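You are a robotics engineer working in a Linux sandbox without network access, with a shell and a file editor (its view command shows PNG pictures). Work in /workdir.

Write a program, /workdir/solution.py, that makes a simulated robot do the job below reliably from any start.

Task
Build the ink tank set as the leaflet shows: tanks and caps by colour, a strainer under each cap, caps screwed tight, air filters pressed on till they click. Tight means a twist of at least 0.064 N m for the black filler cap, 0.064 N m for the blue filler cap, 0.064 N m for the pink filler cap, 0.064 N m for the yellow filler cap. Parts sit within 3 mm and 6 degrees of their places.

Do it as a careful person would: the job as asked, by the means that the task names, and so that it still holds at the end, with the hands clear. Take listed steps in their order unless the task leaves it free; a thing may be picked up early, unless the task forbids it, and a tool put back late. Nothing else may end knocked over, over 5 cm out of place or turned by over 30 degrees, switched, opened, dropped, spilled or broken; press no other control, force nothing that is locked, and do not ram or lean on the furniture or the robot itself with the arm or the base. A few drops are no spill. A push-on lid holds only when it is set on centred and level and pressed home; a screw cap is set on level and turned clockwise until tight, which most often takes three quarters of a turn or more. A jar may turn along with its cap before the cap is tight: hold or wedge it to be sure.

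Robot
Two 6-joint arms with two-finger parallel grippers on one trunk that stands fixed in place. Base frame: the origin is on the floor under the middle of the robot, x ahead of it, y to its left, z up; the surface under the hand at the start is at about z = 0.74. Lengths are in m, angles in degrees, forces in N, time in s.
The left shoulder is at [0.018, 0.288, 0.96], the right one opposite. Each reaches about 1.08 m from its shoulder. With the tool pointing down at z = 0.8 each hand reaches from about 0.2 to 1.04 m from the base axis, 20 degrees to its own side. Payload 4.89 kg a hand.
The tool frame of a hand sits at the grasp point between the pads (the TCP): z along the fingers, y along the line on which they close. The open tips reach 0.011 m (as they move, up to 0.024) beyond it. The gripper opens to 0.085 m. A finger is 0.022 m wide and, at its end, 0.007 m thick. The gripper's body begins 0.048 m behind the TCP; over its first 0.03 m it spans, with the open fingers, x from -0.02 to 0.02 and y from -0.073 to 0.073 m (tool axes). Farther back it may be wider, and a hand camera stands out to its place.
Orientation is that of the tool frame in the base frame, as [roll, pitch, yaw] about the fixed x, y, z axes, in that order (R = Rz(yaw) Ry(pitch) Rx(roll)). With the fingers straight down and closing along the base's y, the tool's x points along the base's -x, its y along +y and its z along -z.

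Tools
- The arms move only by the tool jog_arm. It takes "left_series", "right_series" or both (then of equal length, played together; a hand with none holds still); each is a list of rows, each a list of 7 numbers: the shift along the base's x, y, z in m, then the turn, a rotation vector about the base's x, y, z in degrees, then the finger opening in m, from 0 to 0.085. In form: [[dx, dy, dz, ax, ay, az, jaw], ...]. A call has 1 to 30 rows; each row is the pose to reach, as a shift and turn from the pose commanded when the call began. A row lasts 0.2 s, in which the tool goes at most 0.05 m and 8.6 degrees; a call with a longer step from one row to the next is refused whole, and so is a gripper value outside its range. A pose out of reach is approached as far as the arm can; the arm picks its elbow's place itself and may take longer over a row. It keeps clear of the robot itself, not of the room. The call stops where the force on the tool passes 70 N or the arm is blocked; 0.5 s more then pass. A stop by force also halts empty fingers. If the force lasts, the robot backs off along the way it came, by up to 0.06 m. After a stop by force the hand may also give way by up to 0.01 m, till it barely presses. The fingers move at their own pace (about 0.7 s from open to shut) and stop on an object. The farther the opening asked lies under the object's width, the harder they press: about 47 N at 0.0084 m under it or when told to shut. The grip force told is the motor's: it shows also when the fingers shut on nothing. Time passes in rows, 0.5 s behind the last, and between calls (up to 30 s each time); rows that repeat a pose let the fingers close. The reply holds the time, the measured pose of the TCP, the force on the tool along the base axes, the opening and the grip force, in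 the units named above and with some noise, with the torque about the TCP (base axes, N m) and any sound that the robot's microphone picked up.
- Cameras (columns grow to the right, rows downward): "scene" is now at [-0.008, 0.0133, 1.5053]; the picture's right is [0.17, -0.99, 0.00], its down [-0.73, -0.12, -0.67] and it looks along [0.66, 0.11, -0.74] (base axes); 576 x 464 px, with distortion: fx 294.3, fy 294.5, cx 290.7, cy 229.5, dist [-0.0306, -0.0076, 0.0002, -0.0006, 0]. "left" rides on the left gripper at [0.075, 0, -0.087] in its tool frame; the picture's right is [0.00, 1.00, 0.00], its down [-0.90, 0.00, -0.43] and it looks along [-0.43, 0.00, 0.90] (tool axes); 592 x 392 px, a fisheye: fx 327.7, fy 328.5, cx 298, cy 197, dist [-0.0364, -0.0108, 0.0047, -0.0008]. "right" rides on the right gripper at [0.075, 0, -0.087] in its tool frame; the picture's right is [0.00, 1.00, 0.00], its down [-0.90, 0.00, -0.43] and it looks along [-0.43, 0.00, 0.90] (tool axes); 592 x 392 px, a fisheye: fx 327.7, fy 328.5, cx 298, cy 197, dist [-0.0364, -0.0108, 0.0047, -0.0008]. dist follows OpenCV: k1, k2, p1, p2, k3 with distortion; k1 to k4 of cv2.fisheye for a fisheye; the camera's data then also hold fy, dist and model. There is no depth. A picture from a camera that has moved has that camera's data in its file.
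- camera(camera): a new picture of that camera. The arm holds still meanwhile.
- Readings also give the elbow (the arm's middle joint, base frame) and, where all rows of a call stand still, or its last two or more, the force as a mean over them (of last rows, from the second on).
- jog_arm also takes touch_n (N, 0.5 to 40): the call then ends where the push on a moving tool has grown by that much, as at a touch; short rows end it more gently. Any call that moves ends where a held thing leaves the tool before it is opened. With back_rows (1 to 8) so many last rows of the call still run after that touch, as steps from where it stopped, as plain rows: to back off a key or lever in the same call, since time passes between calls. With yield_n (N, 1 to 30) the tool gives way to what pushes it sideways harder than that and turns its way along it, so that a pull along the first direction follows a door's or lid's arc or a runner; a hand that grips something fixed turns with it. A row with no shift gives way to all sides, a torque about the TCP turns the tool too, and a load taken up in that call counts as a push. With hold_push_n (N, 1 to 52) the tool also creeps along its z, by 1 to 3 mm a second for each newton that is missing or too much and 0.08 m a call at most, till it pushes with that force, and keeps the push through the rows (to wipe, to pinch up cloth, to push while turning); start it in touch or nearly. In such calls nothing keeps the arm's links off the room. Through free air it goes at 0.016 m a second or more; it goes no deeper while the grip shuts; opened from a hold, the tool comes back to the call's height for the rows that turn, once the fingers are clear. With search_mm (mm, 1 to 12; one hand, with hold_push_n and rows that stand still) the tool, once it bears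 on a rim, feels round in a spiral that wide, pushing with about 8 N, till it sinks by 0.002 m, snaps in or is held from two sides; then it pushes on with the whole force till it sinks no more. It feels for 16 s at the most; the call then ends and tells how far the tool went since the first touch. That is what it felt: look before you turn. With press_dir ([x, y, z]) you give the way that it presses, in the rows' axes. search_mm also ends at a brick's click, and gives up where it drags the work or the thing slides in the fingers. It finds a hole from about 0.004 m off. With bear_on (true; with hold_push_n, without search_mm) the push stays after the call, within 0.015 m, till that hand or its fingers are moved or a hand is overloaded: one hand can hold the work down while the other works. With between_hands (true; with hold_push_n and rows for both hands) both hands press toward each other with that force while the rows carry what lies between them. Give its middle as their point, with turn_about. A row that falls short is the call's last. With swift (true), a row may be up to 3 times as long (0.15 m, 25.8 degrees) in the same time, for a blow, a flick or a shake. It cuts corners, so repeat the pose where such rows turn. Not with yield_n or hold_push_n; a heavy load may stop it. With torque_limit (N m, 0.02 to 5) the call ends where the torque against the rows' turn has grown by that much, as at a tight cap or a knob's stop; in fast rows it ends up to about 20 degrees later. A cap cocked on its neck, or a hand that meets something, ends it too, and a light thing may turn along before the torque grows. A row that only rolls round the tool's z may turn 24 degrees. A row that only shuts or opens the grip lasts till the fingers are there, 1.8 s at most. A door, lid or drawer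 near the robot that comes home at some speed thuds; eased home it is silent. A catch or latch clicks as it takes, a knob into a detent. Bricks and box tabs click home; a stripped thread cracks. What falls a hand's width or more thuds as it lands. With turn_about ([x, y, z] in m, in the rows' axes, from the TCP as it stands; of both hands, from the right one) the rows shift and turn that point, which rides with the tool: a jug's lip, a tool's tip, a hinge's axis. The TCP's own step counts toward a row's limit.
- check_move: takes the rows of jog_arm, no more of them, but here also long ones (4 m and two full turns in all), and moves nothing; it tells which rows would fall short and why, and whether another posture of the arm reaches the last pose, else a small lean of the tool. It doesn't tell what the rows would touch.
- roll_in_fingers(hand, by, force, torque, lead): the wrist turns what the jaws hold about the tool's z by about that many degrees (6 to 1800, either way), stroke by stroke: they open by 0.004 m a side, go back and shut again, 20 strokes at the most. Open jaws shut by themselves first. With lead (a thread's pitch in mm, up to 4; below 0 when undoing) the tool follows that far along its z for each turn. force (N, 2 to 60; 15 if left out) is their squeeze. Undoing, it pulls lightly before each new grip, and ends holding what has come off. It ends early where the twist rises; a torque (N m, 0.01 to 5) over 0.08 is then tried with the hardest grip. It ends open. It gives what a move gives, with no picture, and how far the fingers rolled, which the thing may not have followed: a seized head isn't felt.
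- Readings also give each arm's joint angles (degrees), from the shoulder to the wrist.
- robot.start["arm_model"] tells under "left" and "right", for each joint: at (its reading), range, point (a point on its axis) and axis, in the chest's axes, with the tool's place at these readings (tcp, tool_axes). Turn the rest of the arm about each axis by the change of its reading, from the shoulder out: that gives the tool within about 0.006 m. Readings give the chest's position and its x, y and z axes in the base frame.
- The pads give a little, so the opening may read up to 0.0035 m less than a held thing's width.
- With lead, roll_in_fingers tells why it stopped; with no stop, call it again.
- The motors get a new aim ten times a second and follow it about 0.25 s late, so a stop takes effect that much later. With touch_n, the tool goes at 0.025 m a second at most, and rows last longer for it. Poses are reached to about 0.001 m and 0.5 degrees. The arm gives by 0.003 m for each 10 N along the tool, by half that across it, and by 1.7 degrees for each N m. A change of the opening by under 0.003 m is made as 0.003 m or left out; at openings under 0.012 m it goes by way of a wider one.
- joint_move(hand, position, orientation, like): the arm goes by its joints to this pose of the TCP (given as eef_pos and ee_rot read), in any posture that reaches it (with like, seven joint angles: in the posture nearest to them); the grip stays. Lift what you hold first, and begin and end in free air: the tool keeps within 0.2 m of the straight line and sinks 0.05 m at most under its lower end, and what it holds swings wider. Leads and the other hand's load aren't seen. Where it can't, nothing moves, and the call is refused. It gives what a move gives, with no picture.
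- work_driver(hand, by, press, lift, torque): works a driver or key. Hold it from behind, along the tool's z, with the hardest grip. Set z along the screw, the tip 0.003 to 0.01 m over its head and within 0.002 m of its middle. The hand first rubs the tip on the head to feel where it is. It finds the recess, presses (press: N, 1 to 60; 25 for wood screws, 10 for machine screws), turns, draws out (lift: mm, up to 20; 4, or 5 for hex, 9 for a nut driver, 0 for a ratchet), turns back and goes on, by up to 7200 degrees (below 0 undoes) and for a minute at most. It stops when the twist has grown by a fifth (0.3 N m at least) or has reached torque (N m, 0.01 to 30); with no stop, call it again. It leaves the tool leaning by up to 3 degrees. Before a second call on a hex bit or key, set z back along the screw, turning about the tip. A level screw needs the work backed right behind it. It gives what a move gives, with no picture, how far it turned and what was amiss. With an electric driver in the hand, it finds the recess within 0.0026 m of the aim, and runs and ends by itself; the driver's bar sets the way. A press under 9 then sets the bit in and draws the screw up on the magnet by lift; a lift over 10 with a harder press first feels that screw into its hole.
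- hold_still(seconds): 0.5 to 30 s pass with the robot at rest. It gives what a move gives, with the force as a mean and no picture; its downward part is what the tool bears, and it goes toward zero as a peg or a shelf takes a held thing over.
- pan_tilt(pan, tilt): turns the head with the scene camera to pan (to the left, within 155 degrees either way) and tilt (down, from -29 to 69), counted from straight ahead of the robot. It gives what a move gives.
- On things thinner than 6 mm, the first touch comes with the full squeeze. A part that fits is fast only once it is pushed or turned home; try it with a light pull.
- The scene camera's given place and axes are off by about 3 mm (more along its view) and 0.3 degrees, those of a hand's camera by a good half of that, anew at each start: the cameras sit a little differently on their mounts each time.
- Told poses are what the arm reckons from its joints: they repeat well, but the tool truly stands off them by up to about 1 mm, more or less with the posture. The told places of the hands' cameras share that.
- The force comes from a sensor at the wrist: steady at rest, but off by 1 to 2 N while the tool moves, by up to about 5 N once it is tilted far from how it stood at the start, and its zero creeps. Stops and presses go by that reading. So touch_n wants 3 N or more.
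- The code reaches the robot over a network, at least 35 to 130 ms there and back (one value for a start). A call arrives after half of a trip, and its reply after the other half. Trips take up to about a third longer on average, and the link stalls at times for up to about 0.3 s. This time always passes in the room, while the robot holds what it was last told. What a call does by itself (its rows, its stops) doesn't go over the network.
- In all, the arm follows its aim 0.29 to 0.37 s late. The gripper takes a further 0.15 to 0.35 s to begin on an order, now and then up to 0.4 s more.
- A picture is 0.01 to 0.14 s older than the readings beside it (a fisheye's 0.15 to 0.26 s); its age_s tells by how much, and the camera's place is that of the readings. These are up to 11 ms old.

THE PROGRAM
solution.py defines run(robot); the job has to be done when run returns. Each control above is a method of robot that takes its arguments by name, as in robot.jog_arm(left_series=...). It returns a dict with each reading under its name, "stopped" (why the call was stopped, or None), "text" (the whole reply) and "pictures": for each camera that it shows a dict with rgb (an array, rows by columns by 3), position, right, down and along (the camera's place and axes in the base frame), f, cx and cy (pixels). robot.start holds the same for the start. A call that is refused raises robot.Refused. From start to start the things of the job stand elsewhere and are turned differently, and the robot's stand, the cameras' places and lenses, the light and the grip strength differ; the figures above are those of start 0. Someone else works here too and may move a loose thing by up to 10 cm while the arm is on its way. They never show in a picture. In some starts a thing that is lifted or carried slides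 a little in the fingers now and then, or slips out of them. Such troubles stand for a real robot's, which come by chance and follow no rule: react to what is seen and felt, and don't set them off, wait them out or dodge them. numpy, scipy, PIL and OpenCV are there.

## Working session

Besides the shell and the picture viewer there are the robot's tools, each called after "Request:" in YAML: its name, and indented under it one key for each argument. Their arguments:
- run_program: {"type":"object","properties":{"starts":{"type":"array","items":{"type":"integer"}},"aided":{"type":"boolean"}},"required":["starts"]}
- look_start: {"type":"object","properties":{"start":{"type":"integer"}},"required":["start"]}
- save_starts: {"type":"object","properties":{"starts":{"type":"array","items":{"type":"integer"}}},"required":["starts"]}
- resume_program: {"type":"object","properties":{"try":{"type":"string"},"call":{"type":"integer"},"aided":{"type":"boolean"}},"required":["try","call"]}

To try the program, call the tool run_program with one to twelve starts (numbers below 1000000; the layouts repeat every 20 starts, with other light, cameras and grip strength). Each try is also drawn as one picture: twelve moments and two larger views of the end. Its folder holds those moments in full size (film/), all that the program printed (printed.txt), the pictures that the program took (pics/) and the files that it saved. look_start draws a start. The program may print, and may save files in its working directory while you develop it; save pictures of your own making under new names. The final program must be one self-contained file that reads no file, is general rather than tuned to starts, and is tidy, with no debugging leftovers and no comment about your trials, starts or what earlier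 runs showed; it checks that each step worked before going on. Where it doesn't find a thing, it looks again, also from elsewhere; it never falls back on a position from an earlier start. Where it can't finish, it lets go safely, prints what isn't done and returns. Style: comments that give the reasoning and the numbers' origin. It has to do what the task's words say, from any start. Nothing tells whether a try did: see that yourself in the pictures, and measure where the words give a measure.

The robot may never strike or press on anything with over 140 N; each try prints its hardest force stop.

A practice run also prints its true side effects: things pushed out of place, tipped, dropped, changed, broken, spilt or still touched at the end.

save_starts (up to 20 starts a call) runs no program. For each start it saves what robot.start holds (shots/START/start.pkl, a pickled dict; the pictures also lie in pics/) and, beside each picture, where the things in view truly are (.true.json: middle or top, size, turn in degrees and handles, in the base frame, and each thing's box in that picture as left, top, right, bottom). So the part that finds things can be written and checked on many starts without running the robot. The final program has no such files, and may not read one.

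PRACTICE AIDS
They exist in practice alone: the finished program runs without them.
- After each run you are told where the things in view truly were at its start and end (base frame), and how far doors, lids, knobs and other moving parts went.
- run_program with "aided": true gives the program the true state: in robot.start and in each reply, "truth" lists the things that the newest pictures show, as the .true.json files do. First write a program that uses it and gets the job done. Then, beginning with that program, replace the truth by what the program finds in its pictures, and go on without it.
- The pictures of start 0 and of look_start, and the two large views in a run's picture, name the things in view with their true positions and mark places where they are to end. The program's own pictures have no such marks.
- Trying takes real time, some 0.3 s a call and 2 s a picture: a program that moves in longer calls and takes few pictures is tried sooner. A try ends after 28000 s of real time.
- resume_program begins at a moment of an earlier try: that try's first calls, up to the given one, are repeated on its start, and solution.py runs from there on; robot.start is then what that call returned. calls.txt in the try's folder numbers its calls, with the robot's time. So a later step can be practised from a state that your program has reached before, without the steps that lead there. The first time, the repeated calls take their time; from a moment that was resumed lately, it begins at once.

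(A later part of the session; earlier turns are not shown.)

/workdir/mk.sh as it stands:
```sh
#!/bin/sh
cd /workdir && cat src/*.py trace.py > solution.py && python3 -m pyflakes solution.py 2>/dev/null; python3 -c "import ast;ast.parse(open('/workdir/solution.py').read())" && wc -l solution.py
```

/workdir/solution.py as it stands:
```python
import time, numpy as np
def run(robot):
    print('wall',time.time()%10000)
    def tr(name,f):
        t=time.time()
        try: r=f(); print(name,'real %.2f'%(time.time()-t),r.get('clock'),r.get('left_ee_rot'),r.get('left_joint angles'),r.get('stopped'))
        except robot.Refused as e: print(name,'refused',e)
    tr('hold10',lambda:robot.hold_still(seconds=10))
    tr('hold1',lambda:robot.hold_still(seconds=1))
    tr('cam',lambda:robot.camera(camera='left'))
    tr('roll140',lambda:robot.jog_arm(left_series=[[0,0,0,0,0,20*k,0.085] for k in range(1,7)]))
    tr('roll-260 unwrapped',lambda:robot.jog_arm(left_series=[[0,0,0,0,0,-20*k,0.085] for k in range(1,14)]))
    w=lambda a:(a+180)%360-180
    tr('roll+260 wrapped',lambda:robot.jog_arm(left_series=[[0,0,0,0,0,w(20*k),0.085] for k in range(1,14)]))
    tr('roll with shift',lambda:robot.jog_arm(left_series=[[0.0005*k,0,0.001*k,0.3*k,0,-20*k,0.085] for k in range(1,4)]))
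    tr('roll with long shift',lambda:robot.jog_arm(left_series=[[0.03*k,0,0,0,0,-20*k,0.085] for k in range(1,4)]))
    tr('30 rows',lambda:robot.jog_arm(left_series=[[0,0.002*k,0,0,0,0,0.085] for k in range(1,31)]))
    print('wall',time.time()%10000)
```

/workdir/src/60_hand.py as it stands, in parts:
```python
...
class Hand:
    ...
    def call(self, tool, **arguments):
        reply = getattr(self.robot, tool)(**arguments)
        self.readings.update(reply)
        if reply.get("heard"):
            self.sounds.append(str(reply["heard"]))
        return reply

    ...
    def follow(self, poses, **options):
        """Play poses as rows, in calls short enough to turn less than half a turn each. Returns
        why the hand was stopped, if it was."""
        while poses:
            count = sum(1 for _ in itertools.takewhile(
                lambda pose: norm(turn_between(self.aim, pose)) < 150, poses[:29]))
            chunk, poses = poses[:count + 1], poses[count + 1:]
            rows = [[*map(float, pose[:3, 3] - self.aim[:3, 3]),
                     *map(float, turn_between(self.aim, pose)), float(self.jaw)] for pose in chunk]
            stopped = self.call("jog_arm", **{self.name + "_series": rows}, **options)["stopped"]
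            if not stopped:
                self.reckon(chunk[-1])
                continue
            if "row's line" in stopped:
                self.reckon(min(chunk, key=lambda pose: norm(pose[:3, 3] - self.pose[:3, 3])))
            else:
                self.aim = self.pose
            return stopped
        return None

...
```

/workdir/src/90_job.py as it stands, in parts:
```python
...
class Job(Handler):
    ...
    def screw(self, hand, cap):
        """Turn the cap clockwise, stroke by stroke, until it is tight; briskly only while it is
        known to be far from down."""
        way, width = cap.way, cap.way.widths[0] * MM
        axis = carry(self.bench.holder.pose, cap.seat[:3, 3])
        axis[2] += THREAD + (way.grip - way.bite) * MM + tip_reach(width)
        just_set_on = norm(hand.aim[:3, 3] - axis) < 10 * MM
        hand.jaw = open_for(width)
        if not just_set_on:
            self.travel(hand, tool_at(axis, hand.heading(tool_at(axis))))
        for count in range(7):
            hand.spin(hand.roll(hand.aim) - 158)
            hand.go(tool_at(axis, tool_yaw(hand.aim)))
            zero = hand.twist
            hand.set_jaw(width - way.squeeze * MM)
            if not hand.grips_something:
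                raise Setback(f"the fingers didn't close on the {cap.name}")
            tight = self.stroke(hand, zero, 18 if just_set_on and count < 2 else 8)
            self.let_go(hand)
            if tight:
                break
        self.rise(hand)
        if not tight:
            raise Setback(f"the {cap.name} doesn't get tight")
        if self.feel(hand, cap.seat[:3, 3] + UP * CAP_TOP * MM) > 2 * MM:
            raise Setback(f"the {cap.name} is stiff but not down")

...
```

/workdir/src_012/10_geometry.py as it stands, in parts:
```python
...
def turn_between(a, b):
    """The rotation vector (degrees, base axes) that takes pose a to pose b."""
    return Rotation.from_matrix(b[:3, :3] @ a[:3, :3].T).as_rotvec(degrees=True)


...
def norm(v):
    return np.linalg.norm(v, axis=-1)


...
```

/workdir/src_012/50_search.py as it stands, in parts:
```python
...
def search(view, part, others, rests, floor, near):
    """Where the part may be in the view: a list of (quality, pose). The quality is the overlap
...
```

Request:
run_program:
  starts: [0,1]

```text
start 0: the program ran to its end; ended at 30 s after 9 calls; force stops 0; side effects: none; picture: runs/013_start0/film.png
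truly, at the start (base frame, m): tank holder middle [0.678, 0.155, 0.754], turned -84.0 degrees; black ink tank middle [0.63, 0.548, 0.786], turned 97.0 degrees; ink strainer middle [0.781, -0.078, 0.752], turned 9.0 degrees; blue ink tank middle [0.606, 0.433, 0.786], turned 88.0 degrees; ink strainer middle [0.73, -0.121, 0.752], turned 31.0 degrees; pink ink tank middle [0.796, 0.602, 0.786], turned 67.0 degrees; ink strainer middle [0.692, -0.19, 0.752], turned 135.0 degrees; yellow ink tank middle [0.694, 0.378, 0.786], turned 11.0 degrees; ink strainer middle [0.646, -0.17, 0.752], turned -168.0 degrees; tank cover plate middle [0.814, 0.429, 0.754], turned -97.0 degrees; black filler cap middle [0.658, 0.007, 0.752], turned 28.0 degrees; air filter middle [0.787, 0.068, 0.75], turned -91.0 degrees; blue filler cap middle [0.601, -0.275, 0.752], turned -45.0 degrees; air filter middle [0.809, 0.007, 0.75], turned 83.0 degrees; pink filler cap middle [0.562, 0.015, 0.752], turned -165.0 degrees; air filter middle [0.653, -0.07, 0.75], turned 175.0 degrees
truly, at the end (base frame, m): tank holder middle [0.678, 0.155, 0.754], turned -84.0 degrees; black ink tank middle [0.63, 0.548, 0.786], turned 97.0 degrees; ink strainer middle [0.781, -0.078, 0.752], turned 9.0 degrees; blue ink tank middle [0.606, 0.433, 0.786], turned 88.0 degrees; ink strainer middle [0.73, -0.121, 0.752], turned 31.0 degrees; pink ink tank middle [0.796, 0.602, 0.786], turned 67.0 degrees; ink strainer middle [0.692, -0.19, 0.752], turned 135.0 degrees; yellow ink tank middle [0.694, 0.378, 0.786], turned 11.0 degrees; ink strainer middle [0.646, -0.17, 0.752], turned -168.0 degrees; tank cover plate middle [0.814, 0.429, 0.754], turned -97.0 degrees; black filler cap middle [0.658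, 0.007, 0.752], turned 28.0 degrees; air filter middle [0.787, 0.068, 0.75], turned -91.0 degrees; blue filler cap middle [0.601, -0.275, 0.752], turned -45.0 degrees; air filter middle [0.809, 0.007, 0.75], turned 83.0 degrees; pink filler cap middle [0.562, 0.015, 0.752], turned -165.0 degrees; air filter middle [0.653, -0.07, 0.75], turned 175.0 degrees
wall 36.22981262207031
hold10 real 5.79 10.6 [-180.0, 0.1, 179.8] [17.6, 11.5, 0.0, 98.6, 110.2, 90.0, 17.5] None
hold1 real 1.15 12.2 [-180.0, 0.1, 179.8] [17.6, 11.5, 0.0, 98.6, 110.2, 90.0, 17.5] None
cam real 0.83 None None None None
roll140 real 1.21 14.3 [-180.0, 0.0, -60.1] [17.6, 11.5, 0.0, 98.6, 110.1, 90.0, 137.5] None
roll-260 unwrapped real 1.94 17.7 [-179.9, 0.1, 39.8] [17.6, 11.5, 0.0, 98.5, 109.9, 90.0, -122.6] None
roll+260 wrapped real 2.08 21.1 [180.0, 0.2, -60.2] [17.7, 11.5, 0.0, 98.5, 109.9, 90.1, 137.5] None
roll with shift real 0.79 22.5 [-180.0, 0.7, -120.1] [17.8, 11.5, 0.0, 98.2, 109.9, 90.7, 77.8] None
roll with long shift refused row 1 steps farther than a row can; nothing moved
30 rows real 3.66 29.4 [-180.0, 0.7, -120.1] [11.7, 7.7, 0.0, 102.8, 110.7, 90.7, 71.6] None
wall 53.799158334732056

start 1: the program ran to its end; ended at 29 s after 9 calls; force stops 0; side effects: none; picture: runs/013_start1/film.png
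truly, at the start (base frame, m): tank holder middle [0.593, 0.131, 0.754], turned 108.0 degrees; black ink tank middle [0.461, 0.421, 0.786], turned 46.0 degrees; ink strainer middle [0.58, -0.029, 0.752], turned 110.0 degrees; blue ink tank middle [0.399, 0.173, 0.786], turned -176.0 degrees; ink strainer middle [0.7, -0.078, 0.752], turned 113.0 degrees; pink ink tank middle [0.46, 0.536, 0.786], turned -133.0 degrees; ink strainer middle [0.63, -0.216, 0.753], turned -90.0 degrees; yellow ink tank middle [0.389, 0.276, 0.786], turned 50.0 degrees; ink strainer middle [0.7, -0.161, 0.752], turned 5.0 degrees; tank cover plate middle [0.636, 0.409, 0.754], turned -85.0 degrees; black filler cap middle [0.362, -0.163, 0.752], turned -24.0 degrees; air filter middle [0.58, -0.075, 0.75], turned 48.0 degrees; blue filler cap middle [0.394, -0.302, 0.752], turned -83.0 degrees; air filter middle [0.538, -0.039, 0.75], turned 163.0 degrees; pink filler cap middle [0.427, 0.011, 0.752], turned -174.0 degrees; air filter middle [0.449, -0.18, 0.75], turned 136.0 degrees
truly, at the end (base frame, m): tank holder middle [0.593, 0.131, 0.754], turned 108.0 degrees; black ink tank middle [0.461, 0.421, 0.786], turned 46.0 degrees; ink strainer middle [0.58, -0.029, 0.752], turned 110.0 degrees; blue ink tank middle [0.399, 0.173, 0.786], turned -176.0 degrees; ink strainer middle [0.7, -0.078, 0.752], turned 113.0 degrees; pink ink tank middle [0.46, 0.536, 0.786], turned -133.0 degrees; ink strainer middle [0.63, -0.216, 0.753], turned -90.0 degrees; yellow ink tank middle [0.389, 0.276, 0.786], turned 50.0 degrees; ink strainer middle [0.7, -0.161, 0.752], turned 5.0 degrees; tank cover plate middle [0.636, 0.409, 0.754], turned -85.0 degrees; black filler cap middle [0.362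, -0.163, 0.752], turned -24.0 degrees; air filter middle [0.58, -0.075, 0.75], turned 48.0 degrees; blue filler cap middle [0.394, -0.302, 0.752], turned -83.0 degrees; air filter middle [0.538, -0.039, 0.75], turned 163.0 degrees; pink filler cap middle [0.427, 0.011, 0.752], turned -174.0 degrees; air filter middle [0.449, -0.18, 0.75], turned 136.0 degrees
wall 34.32024812698364
hold10 real 5.66 10.6 [180.0, 0.0, 180.0] [12.5, 4.9, 0.0, 101.1, 105.9, 90.0, 12.5] None
hold1 real 1.19 12.1 [180.0, 0.0, 180.0] [12.5, 4.9, 0.0, 101.1, 105.9, 90.0, 12.5] None
cam real 0.83 None None None None
roll140 real 1.06 14.1 [179.9, 0.0, -59.7] [12.5, 4.9, 0.0, 100.9, 105.8, 90.0, 132.8] None
roll-260 unwrapped real 1.98 17.3 [-179.9, 0.2, 39.8] [12.5, 5.0, 0.0, 100.8, 105.6, 89.9, -127.8] None
roll+260 wrapped real 2.18 20.6 [-180.0, 0.0, -60.0] [12.5, 4.9, 0.0, 101.1, 106.0, 90.0, 132.5] None
roll with shift real 0.70 21.9 [-180.0, 0.7, -120.2] [12.9, 4.9, 0.0, 100.6, 105.7, 90.7, 72.6] None
roll with long shift refused row 1 steps farther than a row can; nothing moved
30 rows real 3.40 28.6 [-180.0, 0.7, -120.0] [6.1, 1.5, 0.0, 104.3, 106.1, 90.6, 66.0] None
wall 51.40738487243652
```

```bash
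cd /workdir && python3 - <<'E'
def sub(f,a,b,n=1):
    s=open(f).read(); assert s.count(a)>=1,(f,a); assert n==0 or s.count(a)==n,(f,a,s.count(a)); open(f,'w').write(s.replace(a,b))
H='src/60_hand.py'
sub(H,'''        while poses:
            count = sum(1 for _ in itertools.takewhile(
                lambda pose: norm(turn_between(self.aim, pose)) < 150, poses[:29]))
            chunk, poses = poses[:count + 1], poses[count + 1:]
''','''        for first in range(0, len(poses), 30):
            chunk = poses[first:first + 30]
''')
sub(H,'''        """Play poses as rows, in calls short enough to turn less than half a turn each. Returns
        why the hand was stopped, if it was."""''','''        """Play poses as rows, 30 a call. Returns why the hand was stopped, if it was."""''')
sub('src/90_job.py','''18 if just_set_on and count < 2 else 8)''','''18 if just_set_on and count < 2 else 9.5)''')
E
cat > sub.py <<'E'
def sub(f,a,b,n=1):
    import glob
    f=glob.glob('/workdir/src/%s*'%f)[0] if f.isdigit() else f
    s=open(f).read(); assert s.count(a)>=1,(f,a); assert n==0 or s.count(a)==n,(f,a,s.count(a)); open(f,'w').write(s.replace(a,b))
def block(f,start,end,new):
    import glob
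    f=glob.glob('/workdir/src/%s*'%f)[0] if f.isdigit() else f
    s=open(f).read(); a=s.index(start); b=s.index(end,a+1) if end else len(s); open(f,'w').write(s[:a]+new+s[b:])
E
./mk.sh
```

```text
1727 solution.py
```

Request:
run_program:
  starts: [30,31,32,33]

```text
start 30: the program ran to its end; ended at 949 s after 460 calls; force stops 0; side effects: none; picture: runs/014_start30/film.png
truly, at the start (base frame, m): tank holder middle [0.608, 0.255, 0.754], turned 11.0 degrees; black ink tank middle [0.647, 0.668, 0.786], turned -118.0 degrees; ink strainer middle [0.799, 0.334, 0.752], turned -75.0 degrees; blue ink tank middle [0.605, 0.478, 0.786], turned -70.0 degrees; ink strainer middle [0.74, 0.058, 0.753], turned -95.0 degrees; pink ink tank middle [0.763, 0.709, 0.786], turned 146.0 degrees; ink strainer middle [0.865, 0.077, 0.752], turned 66.0 degrees; yellow ink tank middle [0.685, 0.576, 0.786], turned -83.0 degrees; ink strainer middle [0.73, -0.046, 0.753], turned -95.0 degrees; tank cover plate middle [0.821, 0.543, 0.754], turned -104.0 degrees; black filler cap middle [0.556, 0.07, 0.752], turned 55.0 degrees; air filter middle [0.635, 0.159, 0.75], turned 131.0 degrees; blue filler cap middle [0.613, 0.05, 0.752], turned 178.0 degrees; air filter middle [0.675, 0.107, 0.75], turned 110.0 degrees; pink filler cap middle [0.519, 0.155, 0.752], turned 59.0 degrees; air filter middle [0.654, -0.059, 0.75], turned -76.0 degrees
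truly, at the end (base frame, m): tank holder middle [0.608, 0.255, 0.754], turned 11.0 degrees; black ink tank middle [0.53, 0.249, 0.794], turned 11.0 degrees; ink strainer middle [0.799, 0.334, 0.752], turned -75.0 degrees; blue ink tank middle [0.581, 0.259, 0.794], turned 11.0 degrees; ink strainer middle [0.74, 0.058, 0.753], turned -95.0 degrees; pink ink tank middle [0.632, 0.269, 0.794], turned 11.0 degrees; ink strainer middle [0.626, 0.383, 0.749], turned 121.0 degrees; yellow ink tank middle [0.683, 0.278, 0.794], turned 11.0 degrees; ink strainer middle [0.532, 0.239, 0.835], turned -144.0 degrees; tank cover plate middle [0.606, 0.264, 0.82], turned 11.0 degrees; black filler cap middle [0.556, 0.07, 0.752], turned 55.0 degrees; air filter middle [0.635, 0.159, 0.75], turned 131.0 degrees; blue filler cap middle [0.613, 0.05, 0.752], turned 178.0 degrees; air filter middle [0.675, 0.107, 0.75], turned 110.0 degrees; pink filler cap middle [0.519, 0.155, 0.752], turned 59.0 degrees; air filter middle [0.654, -0.059, 0.75], turned -76.0 degrees
78.1
  #446 r917 t924 l pick<relocate<fetch n1  -> (641.8 384.7 797.4) y9.2 l23.2 F[ 1.5 -0.3  0.1] Tz-0.020 w32.4/32.2 g0 
  #447 r918 t926 l pick<relocate<fetch n7 {'touch_n': 5} -> (642.5 385.1 769.8) y9.2 l23.2 F[ 1.1 -2.2 -0.7] Tz-0.120 w32.4/32.2 g0 
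  #448 r920 t929 l set_jaw<pick<relocate n3  -> (642.5 385.1 769.9) y9.2 l23.0 F[ 1.6 -2.  -0.5] Tz-0.130 w19.9/16.0 g20 
  #449 l cam look<pick<relocate r921
    fit fit_in_fingers<pick<relocate 0.68/73 [-0.38 -0.02 -0.32 -0.    1.91  0.  ] (612.9 380.2 746.7) y9.8 l80.0
  #450 r922 t930 l pick<relocate<fetch n3  -> (642.1 385.1 797.9) y9.2 l23.1 F[ 2.  -1.2 -0.3] Tz-0.090 w19.9/16.0 g19 
    held (18.3 -0.0 33.4) [-0.1 55.1 -0.2] ref (18.5 -0.0 33.1) [-0.1 57.  -0.2]
>> set_down ['left'] cpu 185
  #451 r924 t932 l travel<set_down<relocate n6  -> (641.9 386.1 898.8) y9.7 l22.6 F[ 1.9 -1.7 -0.9] Tz-0.120 w19.9/16.0 g20 
  #452 l cam look<look<set_down r925
    fit fit_in_fingers<look<set_down 0.59/75 [ 0.68 -0.   -0.16 -0.01  0.65  0.  ] (612.5 381.0 874.6) y10.3 l80.2
  #453 r925 t933 l travel<set_down<relocate n2  -> (641.9 386.1 898.7) y9.7 l22.7 F[ 2.3 -1.6 -0.8] Tz-0.120 w19.9/16.0 g19 
  #454 r930 t939 l travel<set_down<relocate n25 {'touch_n': 6} -> (642.7 386.1 779.9) y9.7 l23.1 F[ 1.4 -2.6  0. ] Tz-0.160 w19.9/16.0 g19 
  #455 r932 t942 l set_down<relocate<fetch n16 {'touch_n': 4} -> (643.1 386.1 769.8) y9.7 l23.1 F[ 1.4 -1.9  0. ] Tz-0.100 w19.9/16.0 g20 ['stopped in row 12 (left hand']
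  #456 r933 t944 l set_jaw<let_go<set_down n3  -> (643.1 386.1 769.8) y9.7 l23.1 F[ 0.9 -2.  -0.7] Tz-0.100 w32.4/31.9 g0 
  #457 r934 t945 l rise<set_down<relocate n5  -> (642.4 385.5 894.3) y9.7 l23.1 F[ 1.7 -1.9 -0.5] Tz-0.130 w32.4/31.9 g0 
Again, since the strainer can't be brought into reach
Stopped: the strainer can't be brought into reach
Not done: strainer in the blue bay
Not done: strainer in the pink bay
Not done: strainer in the yellow bay
Not done: black cap in the black bay
Not done: blue cap in the blue bay
Not done: pink cap in the pink bay
Not done: yellow cap in the yellow bay
Not done: air filter in the black bay
Not done: air filter in the blue bay
Not done: air filter in the pink bay
Not done: air filter in the yellow bay
>> free_hands [] cpu 185
  #458 r935 t948 l withdraw n9  -> (469.3 599.8 1079.9) y0.2 l0.2 F[ 0.9 -1.2  0.2] Tz-0.020 w32.4/31.9 g0 
  #459 r936 t949 r withdraw n2  -> (469.8 -599.5 1079.9) y-0.0 l0.2 F[-0.4  0.8  0.7] Tz-0.010 w85.2/85.0 g0 
END real 936 cpu 185 calls 459

start 31: the program ran to its end; ended at 1330 s after 671 calls; force stops 0; side effects: none; picture: runs/014_start31/film.png
truly, at the start (base frame, m): tank holder middle [0.698, 0.264, 0.754], turned 162.0 degrees; black ink tank middle [0.598, 0.667, 0.786], turned 169.0 degrees; ink strainer middle [0.664, 0.051, 0.752], turned 54.0 degrees; blue ink tank middle [0.469, 0.294, 0.786], turned 53.0 degrees; ink strainer middle [0.53, 0.094, 0.752], turned 99.0 degrees; pink ink tank middle [0.702, 0.689, 0.786], turned -14.0 degrees; ink strainer middle [0.771, -0.066, 0.753], turned -80.0 degrees; yellow ink tank middle [0.571, 0.462, 0.786], turned -152.0 degrees; ink strainer middle [0.765, -0.227, 0.752], turned 20.0 degrees; tank cover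 plate middle [0.728, 0.498, 0.754], turned -96.0 degrees; black filler cap middle [0.536, -0.015, 0.752], turned -131.0 degrees; air filter middle [0.504, 0.164, 0.75], turned -27.0 degrees; blue filler cap middle [0.466, -0.027, 0.752], turned 2.0 degrees; air filter middle [0.635, 0.093, 0.75], turned 4.0 degrees; pink filler cap middle [0.58, 0.134, 0.752], turned 25.0 degrees; air filter middle [0.629, -0.045, 0.75], turned -160.0 degrees
truly, at the end (base frame, m): tank holder middle [0.703, 0.263, 0.754], turned 162.0 degrees; black ink tank middle [0.774, 0.229, 0.794], turned 162.0 degrees; blue ink tank middle [0.725, 0.245, 0.794], turned 162.0 degrees; pink ink tank middle [0.676, 0.262, 0.794], turned 162.0 degrees; yellow ink tank middle [0.627, 0.279, 0.794], turned 162.0 degrees; tank cover plate middle [0.701, 0.254, 0.82], turned 161.0 degrees; black filler cap middle [0.778, 0.24, 0.838], turned -29.0 degrees; air filter middle [0.769, 0.212, 0.834], turned 61.0 degrees; blue filler cap middle [0.729, 0.256, 0.838], turned 105.0 degrees; air filter middle [0.719, 0.228, 0.834], turned 103.0 degrees; pink filler cap middle [0.679, 0.273, 0.838], turned 115.0 degrees; air filter middle [0.67, 0.245, 0.834], turned -17.0 degrees; yellow filler cap middle [0.63, 0.289, 0.838], turned 44.0 degrees; air filter middle [0.621, 0.262, 0.834], turned 114.0 degrees; cover rest middle [0.728, 0.498, 0.746], turned -96.0 degrees
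r1606 t1306 l travel<view_set<insert n18  -> (622.4 264.3 899.6) y72.0 l0.1 F[-0.8 -0.7 -0.3] Tz0.010 w17.6/10.2 g24 
  #656 l cam look<look<view_set r1606
    fit fit_in_fingers<look<view_set 0.59/68 [-0.04  0.16  0.02 -0.05  0.04  0.  ] (622.0 265.1 867.1) y72.0 l0.9
    fit confirm<sight<view_set 0.69/837 [ 0.44 -0.3  -0.01  0.03  0.1  -0.03] (700.8 254.8 740.0) y161.9 l0.1
    fit insert 1.00/20 [ 0.87  0.13 -0.    0.    0.    0.  ] (625.8 279.3 748.0) y161.9 l0.0
  #657 r1608 t1307 l travel<insert n2  -> (620.8 262.4 899.8) y72.0 l0.1 F[-0.3 -0.7 -0.5] Tz0.020 w17.6/10.2 g25 
  #658 r1611 t1309 l travel<insert n8 {'touch_n': 6} -> (621.0 262.0 866.6) y72.0 l0.1 F[-0.1 -0.8  0. ] Tz0.020 w17.6/10.2 g24 
  #659 r1621 t1312 l insert n13 {'touch_n': 4} -> (620.9 262.0 856.9) y72.0 l0.1 F[-0.7 -0.9  0. ] Tz0.020 w17.6/10.2 g24 ['stopped in row 12 (left hand']
  #660 r1624 t1314 l set_jaw<let_go<insert n3  -> (620.9 262.0 856.9) y72.0 l0.1 F[-0.5 -0.8 -1.1] Tz0.020 w29.2/29.6 g0 
  #661 r1625 t1315 l rise<insert n2  -> (620.5 261.8 892.1) y72.0 l0.1 F[ 0.1 -0.6 -0.1] Tz0.000 w29.2/29.6 g0 
>> feel ['left', '', ''] cpu 74
  #662 r1626 t1317 l travel<feel<click n2  -> (620.4 261.7 892.5) y72.0 l0.1 F[-0.1 -0.6 -0.3] Tz0.000 w0.0/0.0 g30 
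  #663 r1627 t1318 l travel<feel<click n4 {'touch_n': 6} -> (620.4 261.7 878.3) y72.0 l0.1 F[-0.9 -0.7 -0.5] Tz0.020 w0.0/0.0 g30 
  #664 r1632 t1321 l feel<click n12 {'touch_n': 4} -> (620.5 262.0 868.9) y72.0 l0.1 F[-0.6 -0.1  1.1] Tz0.020 w0.0/0.0 g31 ['stopped in row 11 (left hand']
  #665 r1640 t1323 l feel<click n5 {'hold_push_n': 18} -> (621.3 261.9 867.4) y72.0 l0.2 F[-3.1 -1.1 16. ] Tz0.040 w0.0/0.0 g31 ['heard: snap']
  #666 r1644 t1324 l rise<feel<click n2  -> (620.4 262.5 889.2) y72.0 l0.1 F[ 0.  -0.6 -1.4] Tz-0.010 w0.0/0.0 g29 
    height -0.6
>> inspect ['left', 'air filter'] cpu 74
  #667 r1645 t1325 l travel<view_set<inspect n4  -> (626.5 281.4 891.9) y71.5 l0.4 F[-0.4 -1.3 -1.2] Tz0.010 w0.0/0.0 g29 
  #668 l cam look<look<view_set r1646
    fit confirm<sight<view_set 0.77/948 [-0.09  0.28 -0.17  0.14  0.04 -0.01] (700.8 254.5 739.8) y161.8 l0.1
    fit inspect 0.99/77 [-0.12 -0.16  0.13 -0.16 -0.01  0.  ] (620.7 262.0 824.1) y161.8 l0.2
>> free_hands [] cpu 74
  #669 r1649 t1328 l withdraw n10  -> (470.0 600.0 1079.9) y-0.1 l0.1 F[-0.4 -0.2 -0.5] Tz0.010 w0.0/0.0 g30 
  #670 r1650 t1330 r withdraw n2  -> (469.4 -599.8 1080.1) y0.3 l0.1 F[ 0.4 -0.1 -0.4] Tz0.000 w32.0/32.5 g0 
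END real 1650 cpu 74 calls 670

start 32: the program ran to its end; ended at 947 s after 488 calls; force stops 0; side effects: none; picture: runs/014_start32/film.png
truly, at the start (base frame, m): tank holder middle [0.626, 0.13, 0.754], turned -89.0 degrees; black ink tank middle [0.514, 0.526, 0.786], turned -104.0 degrees; ink strainer middle [0.83, 0.022, 0.752], turned 105.0 degrees; blue ink tank middle [0.669, 0.299, 0.786], turned -24.0 degrees; ink strainer middle [0.943, -0.072, 0.752], turned 41.0 degrees; pink ink tank middle [0.603, 0.553, 0.786], turned -40.0 degrees; ink strainer middle [0.9, -0.137, 0.752], turned -92.0 degrees; yellow ink tank middle [0.599, 0.443, 0.786], turned -142.0 degrees; ink strainer middle [0.644, -0.228, 0.752], turned -27.0 degrees; tank cover plate middle [0.804, 0.461, 0.754], turned -100.0 degrees; black filler cap middle [0.509, -0.077, 0.752], turned -98.0 degrees; air filter middle [0.809, 0.07, 0.75], turned 147.0 degrees; blue filler cap middle [0.676, -0.143, 0.752], turned -131.0 degrees; air filter middle [0.556, -0.01, 0.75], turned -5.0 degrees; pink filler cap middle [0.531, 0.045, 0.752], turned 87.0 degrees; air filter middle [0.721, -0.043, 0.75], turned 44.0 degrees
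truly, at the end (base frame, m): tank holder middle [0.626, 0.129, 0.754], turned -89.0 degrees; black ink tank middle [0.634, 0.208, 0.794], turned -89.0 degrees; blue ink tank middle [0.635, 0.155, 0.794], turned -89.0 degrees; pink ink tank middle [0.636, 0.103, 0.794], turned -89.0 degrees; yellow ink tank middle [0.637, 0.051, 0.794], turned -89.0 degrees; tank cover plate middle [0.635, 0.129, 0.82], turned -89.0 degrees; black filler cap middle [0.623, 0.207, 0.838], turned -65.0 degrees; air filter middle [0.654, 0.104, 0.834], turned 150.0 degrees; blue filler cap middle [0.624, 0.155, 0.838], turned -101.0 degrees; air filter middle [0.652, 0.208, 0.834], turned 11.0 degrees; pink filler cap middle [0.625, 0.103, 0.838], turned 118.0 degrees; air filter middle [0.653, 0.156, 0.834], turned 76.0 degrees; yellow filler cap middle [0.626, 0.051, 0.838], turned 3.0 degrees; air filter middle [0.655, 0.052, 0.834], turned 178.0 degrees
 Tz-0.050 w17.7/10.2 g36 
  #472 l cam look<look<view_set r1161
    fit fit_in_fingers<look<view_set 0.66/62 [ 0.25  0.04 -0.16 -0.03  0.18  0.  ] (658.2 52.4 867.0) y1.1 l0.6
    fit confirm<sight<view_set 0.82/1207 [ 0.46  0.08 -0.32  0.13  0.13 -0.12] (635.0 129.4 739.7) y-89.1 l0.2
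    fit insert 0.95/20 [ 0.44 -0.51 -0.    0.    0.    0.  ] (635.7 50.9 748.0) y-89.1 l0.0
  #473 r1163 t921 l travel<insert n2  -> (653.4 51.4 900.2) y1.1 l0.0 F[ 0.2  0.3 -0.2] Tz-0.010 w17.7/10.2 g36 
  #474 r1166 t924 l travel<insert n8 {'touch_n': 6} -> (653.3 51.5 866.9) y1.1 l0.0 F[ 0.   0.4 -0.1] Tz-0.020 w17.7/10.2 g36 
  #475 r1174 t927 l insert n13 {'touch_n': 4} -> (653.5 51.3 856.6) y1.1 l0.0 F[-0.2 -0.4  0.5] Tz-0.020 w17.7/10.2 g36 ['stopped in row 13 (left hand']
  #476 r1178 t928 l set_jaw<let_go<insert n3  -> (653.5 51.3 856.6) y1.1 l0.0 F[ 0.2 -0.3 -0.2] Tz-0.020 w29.9/29.7 g0 
  #477 r1178 t930 l rise<insert n2  -> (653.7 51.2 891.8) y1.1 l0.0 F[ 0.4  0.1 -0.3] Tz-0.030 w29.9/29.7 g0 
>> feel ['left', '', ''] cpu 68
  #478 r1180 t931 l travel<feel<click n2  -> (653.6 51.2 891.9) y1.1 l0.0 F[ 0.2 -0.1 -0.8] Tz-0.040 w0.0/0.0 g38 
  #479 r1181 t933 l travel<feel<click n4 {'touch_n': 6} -> (653.4 51.3 877.8) y0.6 l0.0 F[-0.1 -0.1 -0.1] Tz-0.010 w0.0/0.0 g38 
  #480 r1187 t936 l feel<click n12 {'touch_n': 4} -> (653.9 51.2 869.2) y0.6 l0.1 F[-0.8  0.   1. ] Tz0.000 w0.0/0.0 g37 ['stopped in row 11 (left hand']
  #481 r1194 t937 l feel<click n5 {'hold_push_n': 18} -> (654.4 50.7 868.6) y0.6 l0.4 F[-1.2  1.3 18.1] Tz-0.010 w0.0/0.0 g37 
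  #482 r1203 t939 l feel<click n5 {'hold_push_n': 28} -> (654.9 51.2 867.3) y0.6 l0.5 F[-2.7  1.9 26.7] Tz0.010 w0.0/0.0 g37 ['heard: snap']
  #483 r1207 t940 l rise<feel<click n2  -> (654.0 51.1 886.1) y0.6 l0.0 F[ 0.1  0.5 -0.4] Tz-0.040 w0.0/0.0 g38 
    height -0.7
>> inspect ['left', 'air filter'] cpu 68
  #484 r1208 t942 l travel<view_set<inspect n4  -> (673.9 51.7 892.3) y1.1 l0.1 F[0.3 0.  0.1] Tz-0.020 w0.0/0.0 g38 
  #485 l cam look<look<view_set r1209
    fit confirm<sight<view_set 0.76/1210 [-0.56 -0.2  -0.27 -0.14  0.23  0.16] (634.8 129.9 739.7) y-88.9 l0.3
    fit inspect 0.97/70 [ 0.37  0.2  -0.21 -0.08  0.02  0.  ] (654.2 51.5 823.8) y-88.9 l0.1
>> free_hands [] cpu 68
  #486 r1213 t946 l withdraw n15  -> (469.4 600.2 1080.6) y0.0 l0.1 F[ 0.3 -0.1 -0.5] Tz-0.020 w0.0/0.0 g38 
  #487 r1214 t947 r withdraw n2  -> (469.2 -600.5 1079.5) y0.2 l0.2 F[0.2 0.2 0.6] Tz0.030 w32.5/32.3 g0 
END real 1214 cpu 68 calls 487

start 33: the program ran to its end; ended at 1276 s after 680 calls; force stops 0; side effects: none; picture: runs/014_start33/film.png
truly, at the start (base frame, m): tank holder middle [0.668, 0.211, 0.754], turned 64.0 degrees; black ink tank middle [0.485, 0.43, 0.786], turned -44.0 degrees; ink strainer middle [0.704, 0.054, 0.752], turned 154.0 degrees; blue ink tank middle [0.455, 0.31, 0.786], turned 141.0 degrees; ink strainer middle [0.776, 0.0, 0.752], turned -118.0 degrees; pink ink tank middle [0.601, 0.543, 0.786], turned -35.0 degrees; ink strainer middle [0.815, -0.146, 0.752], turned 47.0 degrees; yellow ink tank middle [0.571, 0.388, 0.786], turned 23.0 degrees; ink strainer middle [0.747, -0.134, 0.752], turned -103.0 degrees; tank cover plate middle [0.71, 0.53, 0.754], turned -90.0 degrees; black filler cap middle [0.539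, 0.067, 0.752], turned -114.0 degrees; air filter middle [0.61, 0.055, 0.75], turned 170.0 degrees; blue filler cap middle [0.448, -0.185, 0.752], turned 115.0 degrees; air filter middle [0.627, -0.106, 0.75], turned -146.0 degrees; pink filler cap middle [0.474, 0.138, 0.752], turned 145.0 degrees; air filter middle [0.568, -0.101, 0.75], turned -89.0 degrees
truly, at the end (base frame, m): tank holder middle [0.668, 0.21, 0.754], turned 64.0 degrees; black ink tank middle [0.626, 0.143, 0.794], turned 64.0 degrees; blue ink tank middle [0.649, 0.19, 0.794], turned 64.0 degrees; pink ink tank middle [0.672, 0.238, 0.794], turned 64.0 degrees; yellow ink tank middle [0.694, 0.284, 0.794], turned 63.0 degrees; tank cover plate middle [0.66, 0.214, 0.82], turned 64.0 degrees; black filler cap middle [0.636, 0.139, 0.838], turned -134.0 degrees; air filter middle [0.61, 0.151, 0.834], turned -155.0 degrees; blue filler cap middle [0.659, 0.186, 0.838], turned 138.0 degrees; air filter middle [0.571, 0.271, 0.75], turned -118.0 degrees; pink filler cap middle [0.682, 0.233, 0.838], turned 134.0 degrees; air filter middle [0.633, 0.198, 0.834], turned -84.0 degrees; yellow filler cap middle [0.704, 0.279, 0.838], turned -92.0 degrees; air filter middle [0.547, -0.21, 0.75], turned -58.0 degrees; cover rest middle [0.71, 0.53, 0.746], turned -90.0 degrees
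/58 [-8.22 -0.15 -4.23  0.02 -5.11  0.  ] (657.1 244.9 863.4) y-25.6 l6.1
    fit fit_in_fingers<look<view_set 0.39/62 [-1.98  0.03 -0.98 -0.02 -3.66 -0.  ] (666.2 240.7 867.1) y-25.7 l19.7
    fit fit_in_fingers<look<view_set 0.39/72 [-6.58  0.06 -4.08 -0.02  3.39  0.  ] (654.6 246.3 865.6) y-25.5 l17.4
    fit fit_in_fingers<look<view_set 0.26/65 [-1.43  0.28 -1.74 -0.06 -3.45 -0.  ] (652.5 247.6 866.0) y-25.6 l4.5
    fit fit_in_fingers<look<view_set 0.39/62 [-1.77  0.23 -0.8  -0.06 -1.75 -0.  ] (655.6 246.0 867.3) y-25.7 l17.8
    fit fit_in_fingers<look<view_set 0.47/74 [ 1.99  0.01  1.88  0.    2.02 -0.  ] (652.5 247.3 869.3) y-25.5 l16.0
    SLIDE air filter (-0.5 0.5 31.3) [0.1 0.  0. ] -> (-4.3 0.5 30.8) [  0.1 -11.8   0. ]
    fit confirm<sight<view_set 0.74/769 [ 0.1  -0.29  0.07 -0.03 -0.08  0.04] (660.7 214.1 740.1) y64.6 l0.1
    fit insert 0.70/20 [ 0.44  0.35 -0.    0.    0.    0.  ] (671.7 238.1 748.0) y64.6 l0.0
Again, since the air filter has turned in the fingers
Stopped: the air filter has turned in the fingers
Not done: air filter in the pink bay
Not done: air filter in the yellow bay
>> free_hands [] cpu 72
>> set_down ['left'] cpu 72
  #671 r1634 t1259 l travel<set_down<free_hands n7  -> (573.7 271.4 899.3) y-2.0 l11.9 F[-0.7 -0.1 -0.2] Tz0.000 w17.3/10.2 g37 
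  #672 l cam look<look<set_down r1635
    fit fit_in_fingers<look<set_down 0.97/67 [-3.75  0.03 -0.06 -0.03 11.27  0.  ] (568.4 272.1 867.6) y-2.1 l10.5
    SLIDE air filter (-4.3 0.5 30.8) [  0.1 -11.8   0. ] -> (-0.7 0.6 31.6) [ 0.1 -0.5  0.1]
  #673 r1637 t1260 l travel<set_down<free_hands n3  -> (571.0 272.2 900.0) y-1.4 l0.5 F[-0.2  0.1 -0.3] Tz0.000 w17.3/10.2 g37 
  #674 r1643 t1266 l travel<set_down<free_hands n25 {'touch_n': 6} -> (571.2 271.7 781.8) y-1.5 l0.6 F[-0.3  0.1 -0.3] Tz0.000 w17.3/10.2 g36 
  #675 r1646 t1269 l set_down<free_hands<withdraw n16 {'touch_n': 4} -> (570.9 271.6 771.5) y-1.5 l0.6 F[-0.1  0.1  0.7] Tz0.010 w17.3/10.2 g37 ['stopped in row 12 (left hand']
  #676 r1647 t1271 l set_jaw<let_go<set_down n3  -> (570.9 271.6 771.5) y-1.5 l0.6 F[0.1 0.2 0.1] Tz0.010 w29.3/29.3 g0 
  #677 r1648 t1272 l rise<set_down<free_hands n5  -> (570.4 271.6 892.2) y-1.5 l0.5 F[-0.7  0.1 -0.6] Tz0.000 w29.3/29.3 g0 
  #678 r1650 t1275 l withdraw n10  -> (469.6 600.2 1080.1) y-0.6 l0.2 F[-0.1 -0.2 -0.5] Tz-0.010 w29.3/29.3 g0 
  #679 r1651 t1276 r withdraw n2  -> (469.7 -599.7 1079.2) y-0.0 l0.1 F[ 0.9  0.2 -0.6] Tz-0.010 w32.4/32.4 g0 
END real 1651 cpu 73 calls 679
```

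```bash
cd /workdir && cat > summ.py <<'E'
import sys,re
for run in sys.argv[1:]:
    L=open(run+'/printed.txt').read().split('\n'); out=[]; cur=None
    print('==',run,L[-2] if len(L)>1 else '')
    t=0
    for i,l in enumerate(L):
        m=re.search(r' t(\d+) ',l)
        if m and l.startswith('  #'): t=int(m[1])
        if l.startswith('>> install'):
            cur=dict(name=re.sub(r"[\[\]',]|cpu \d+","",l[11:]).strip(),t=t,pecks=0,ev=[],line=i+1); out.append(cur)
        if cur is None:
            if l.startswith(('Again','Stopped','Traceback')) or l.endswith(' None'): print('   ',l)
            continue
        if re.search(r" [lr] insert n\d+ \{'touch_n': 4",l): cur['pecks']+=1
        if l.startswith(('Again','Stopped','Trace')): cur['ev'].append('L%d %s'%(i+1,l.replace('Again, since ','!')))
        if 'SLIDE' in l: cur['ev'].append('L%d SLIDE%s'%(i+1,l.split('->')[1]))
        if l.startswith(('>> find','>> relocate','>> survey')): cur['ev'].append('L%d %s'%(i+1,l.split()[1]))
        m=re.search(r"heard: ([^']*)",l)
        if m and m[1]!='snap': cur['ev'].append('L%d heard %s'%(i+1,m[1]))
    s=''
    for c in out:
        if c['ev'] : 
            ev=c['ev'] if len(c['ev'])<12 else c['ev'][:8]+['...%d more'%(len(c['ev'])-10)]+c['ev'][-2:]
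            s+='\n  %s t%d p%d: %s\n'%(c['name'],c['t'],c['pecks'],'; '.join(ev))
        else: s+=' %s:%d'%(c['name'].split()[-2][:3] if c['name'][-1].isdigit() else 'pla',c['pecks'])
    print(s.replace('\n\n','\n'))
E
python3 summ.py runs/014_*
```

```text
== runs/014_start30 END real 936 cpu 185 calls 459
        at black tank None

  black tank 0 t24 p1: L58 find; L59 survey
 tan:1 tan:1 tan:1 pla:1 str:1
  strainer 1 t368 p0: L289 !the strainer isn't where it was; L293 relocate; L294 !no hand can get at the strainer; L296 relocate; L297 !no hand can get at the strainer; L299 relocate; L321 relocate; L343 relocate; ...21 more; L747 !the strainer can't be brought into reach; L748 Stopped: the strainer can't be brought into reach

== runs/014_start31 END real 1650 cpu 74 calls 670
 tan:1
  blue tank 1 t101 p20: L138 !the blue tank doesn't go in; L144 SLIDE (0.4 0.5 73.4) [-0.   0.1  0. ]
  pink tank 2 t262 p1: L189 !the pink tank slipped out of the fingers; L193 find; L211 heard thud; L212 !the pink tank slipped out of the fingers; L216 find; L221 relocate; L243 relocate; L265 relocate; ...4 more; L330 find; L335 relocate
 tan:1 pla:1 str:1 str:1 str:1
  strainer 3 t706 p1: L544 relocate
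 cap:1 cap:1 cap:1 cap:1
  air filter 0 t1115 p1: L863 !the left hand didn't get there: out of reach
 fil:2
  air filter 2 t1212 p1: L951 SLIDE (-4.4 0.7 31.1) [ -0.1 -10.8  -0. ]; L954 !the air filter has turned in the fingers; L960 SLIDE (-1.2 0.6 31.5) [-0.1 -0.9 -0. ]
 fil:1
== runs/014_start32 END real 1214 cpu 68 calls 487
 tan:1 tan:1
  pink tank 2 t134 p1: L138 SLIDE (0.0 -0.1 73.0) [-0.   0.6  0.3]
 tan:1
  cover plate t204 p1: L195 SLIDE (0.9 0.0 20.2) [  -3.5    0.1 -179.8]
 str:1 str:1
  strainer 2 t315 p1: L280 relocate
  strainer 3 t386 p1: L345 relocate
 cap:1 cap:1 cap:1 cap:1 fil:1 fil:2 fil:1 fil:1
== runs/014_start33 END real 1651 cpu 73 calls 679
 tan:2 tan:1 tan:3 tan:2
  cover plate t221 p1: L191 SLIDE (-0.2 0.5 21.3) [  1.   -0.3 179.8]
 str:1 str:1 str:1
  strainer 3 t366 p1: L305 relocate
 cap:1 cap:1 cap:1 cap:1 fil:1 fil:1
  air filter 2 t834 p57: L688 SLIDE (-4.5 0.5 33.0) [ 0.3 -8.7 -0. ]; L691 !the air filter has turned in the fingers; L697 SLIDE (-0.9 0.4 32.1) [ 0.3 -1.3 -0. ]; L731 SLIDE (-3.6 0.6 33.5) [-0.1 -5.3 -0. ]; L773 !the air filter doesn't go in; L779 SLIDE (-1.0 0.6 32.8) [-0.1  0.1  0. ]; L813 SLIDE (-3.9 0.6 33.0) [-0.1 -7.2 -0. ]; L855 !the air filter doesn't go in; ...15 more; L1110 Stopped: the air filter has turned in the fingers; L1118 SLIDE (-0.7 0.6 31.6) [ 0.1 -0.5  0.1]
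```

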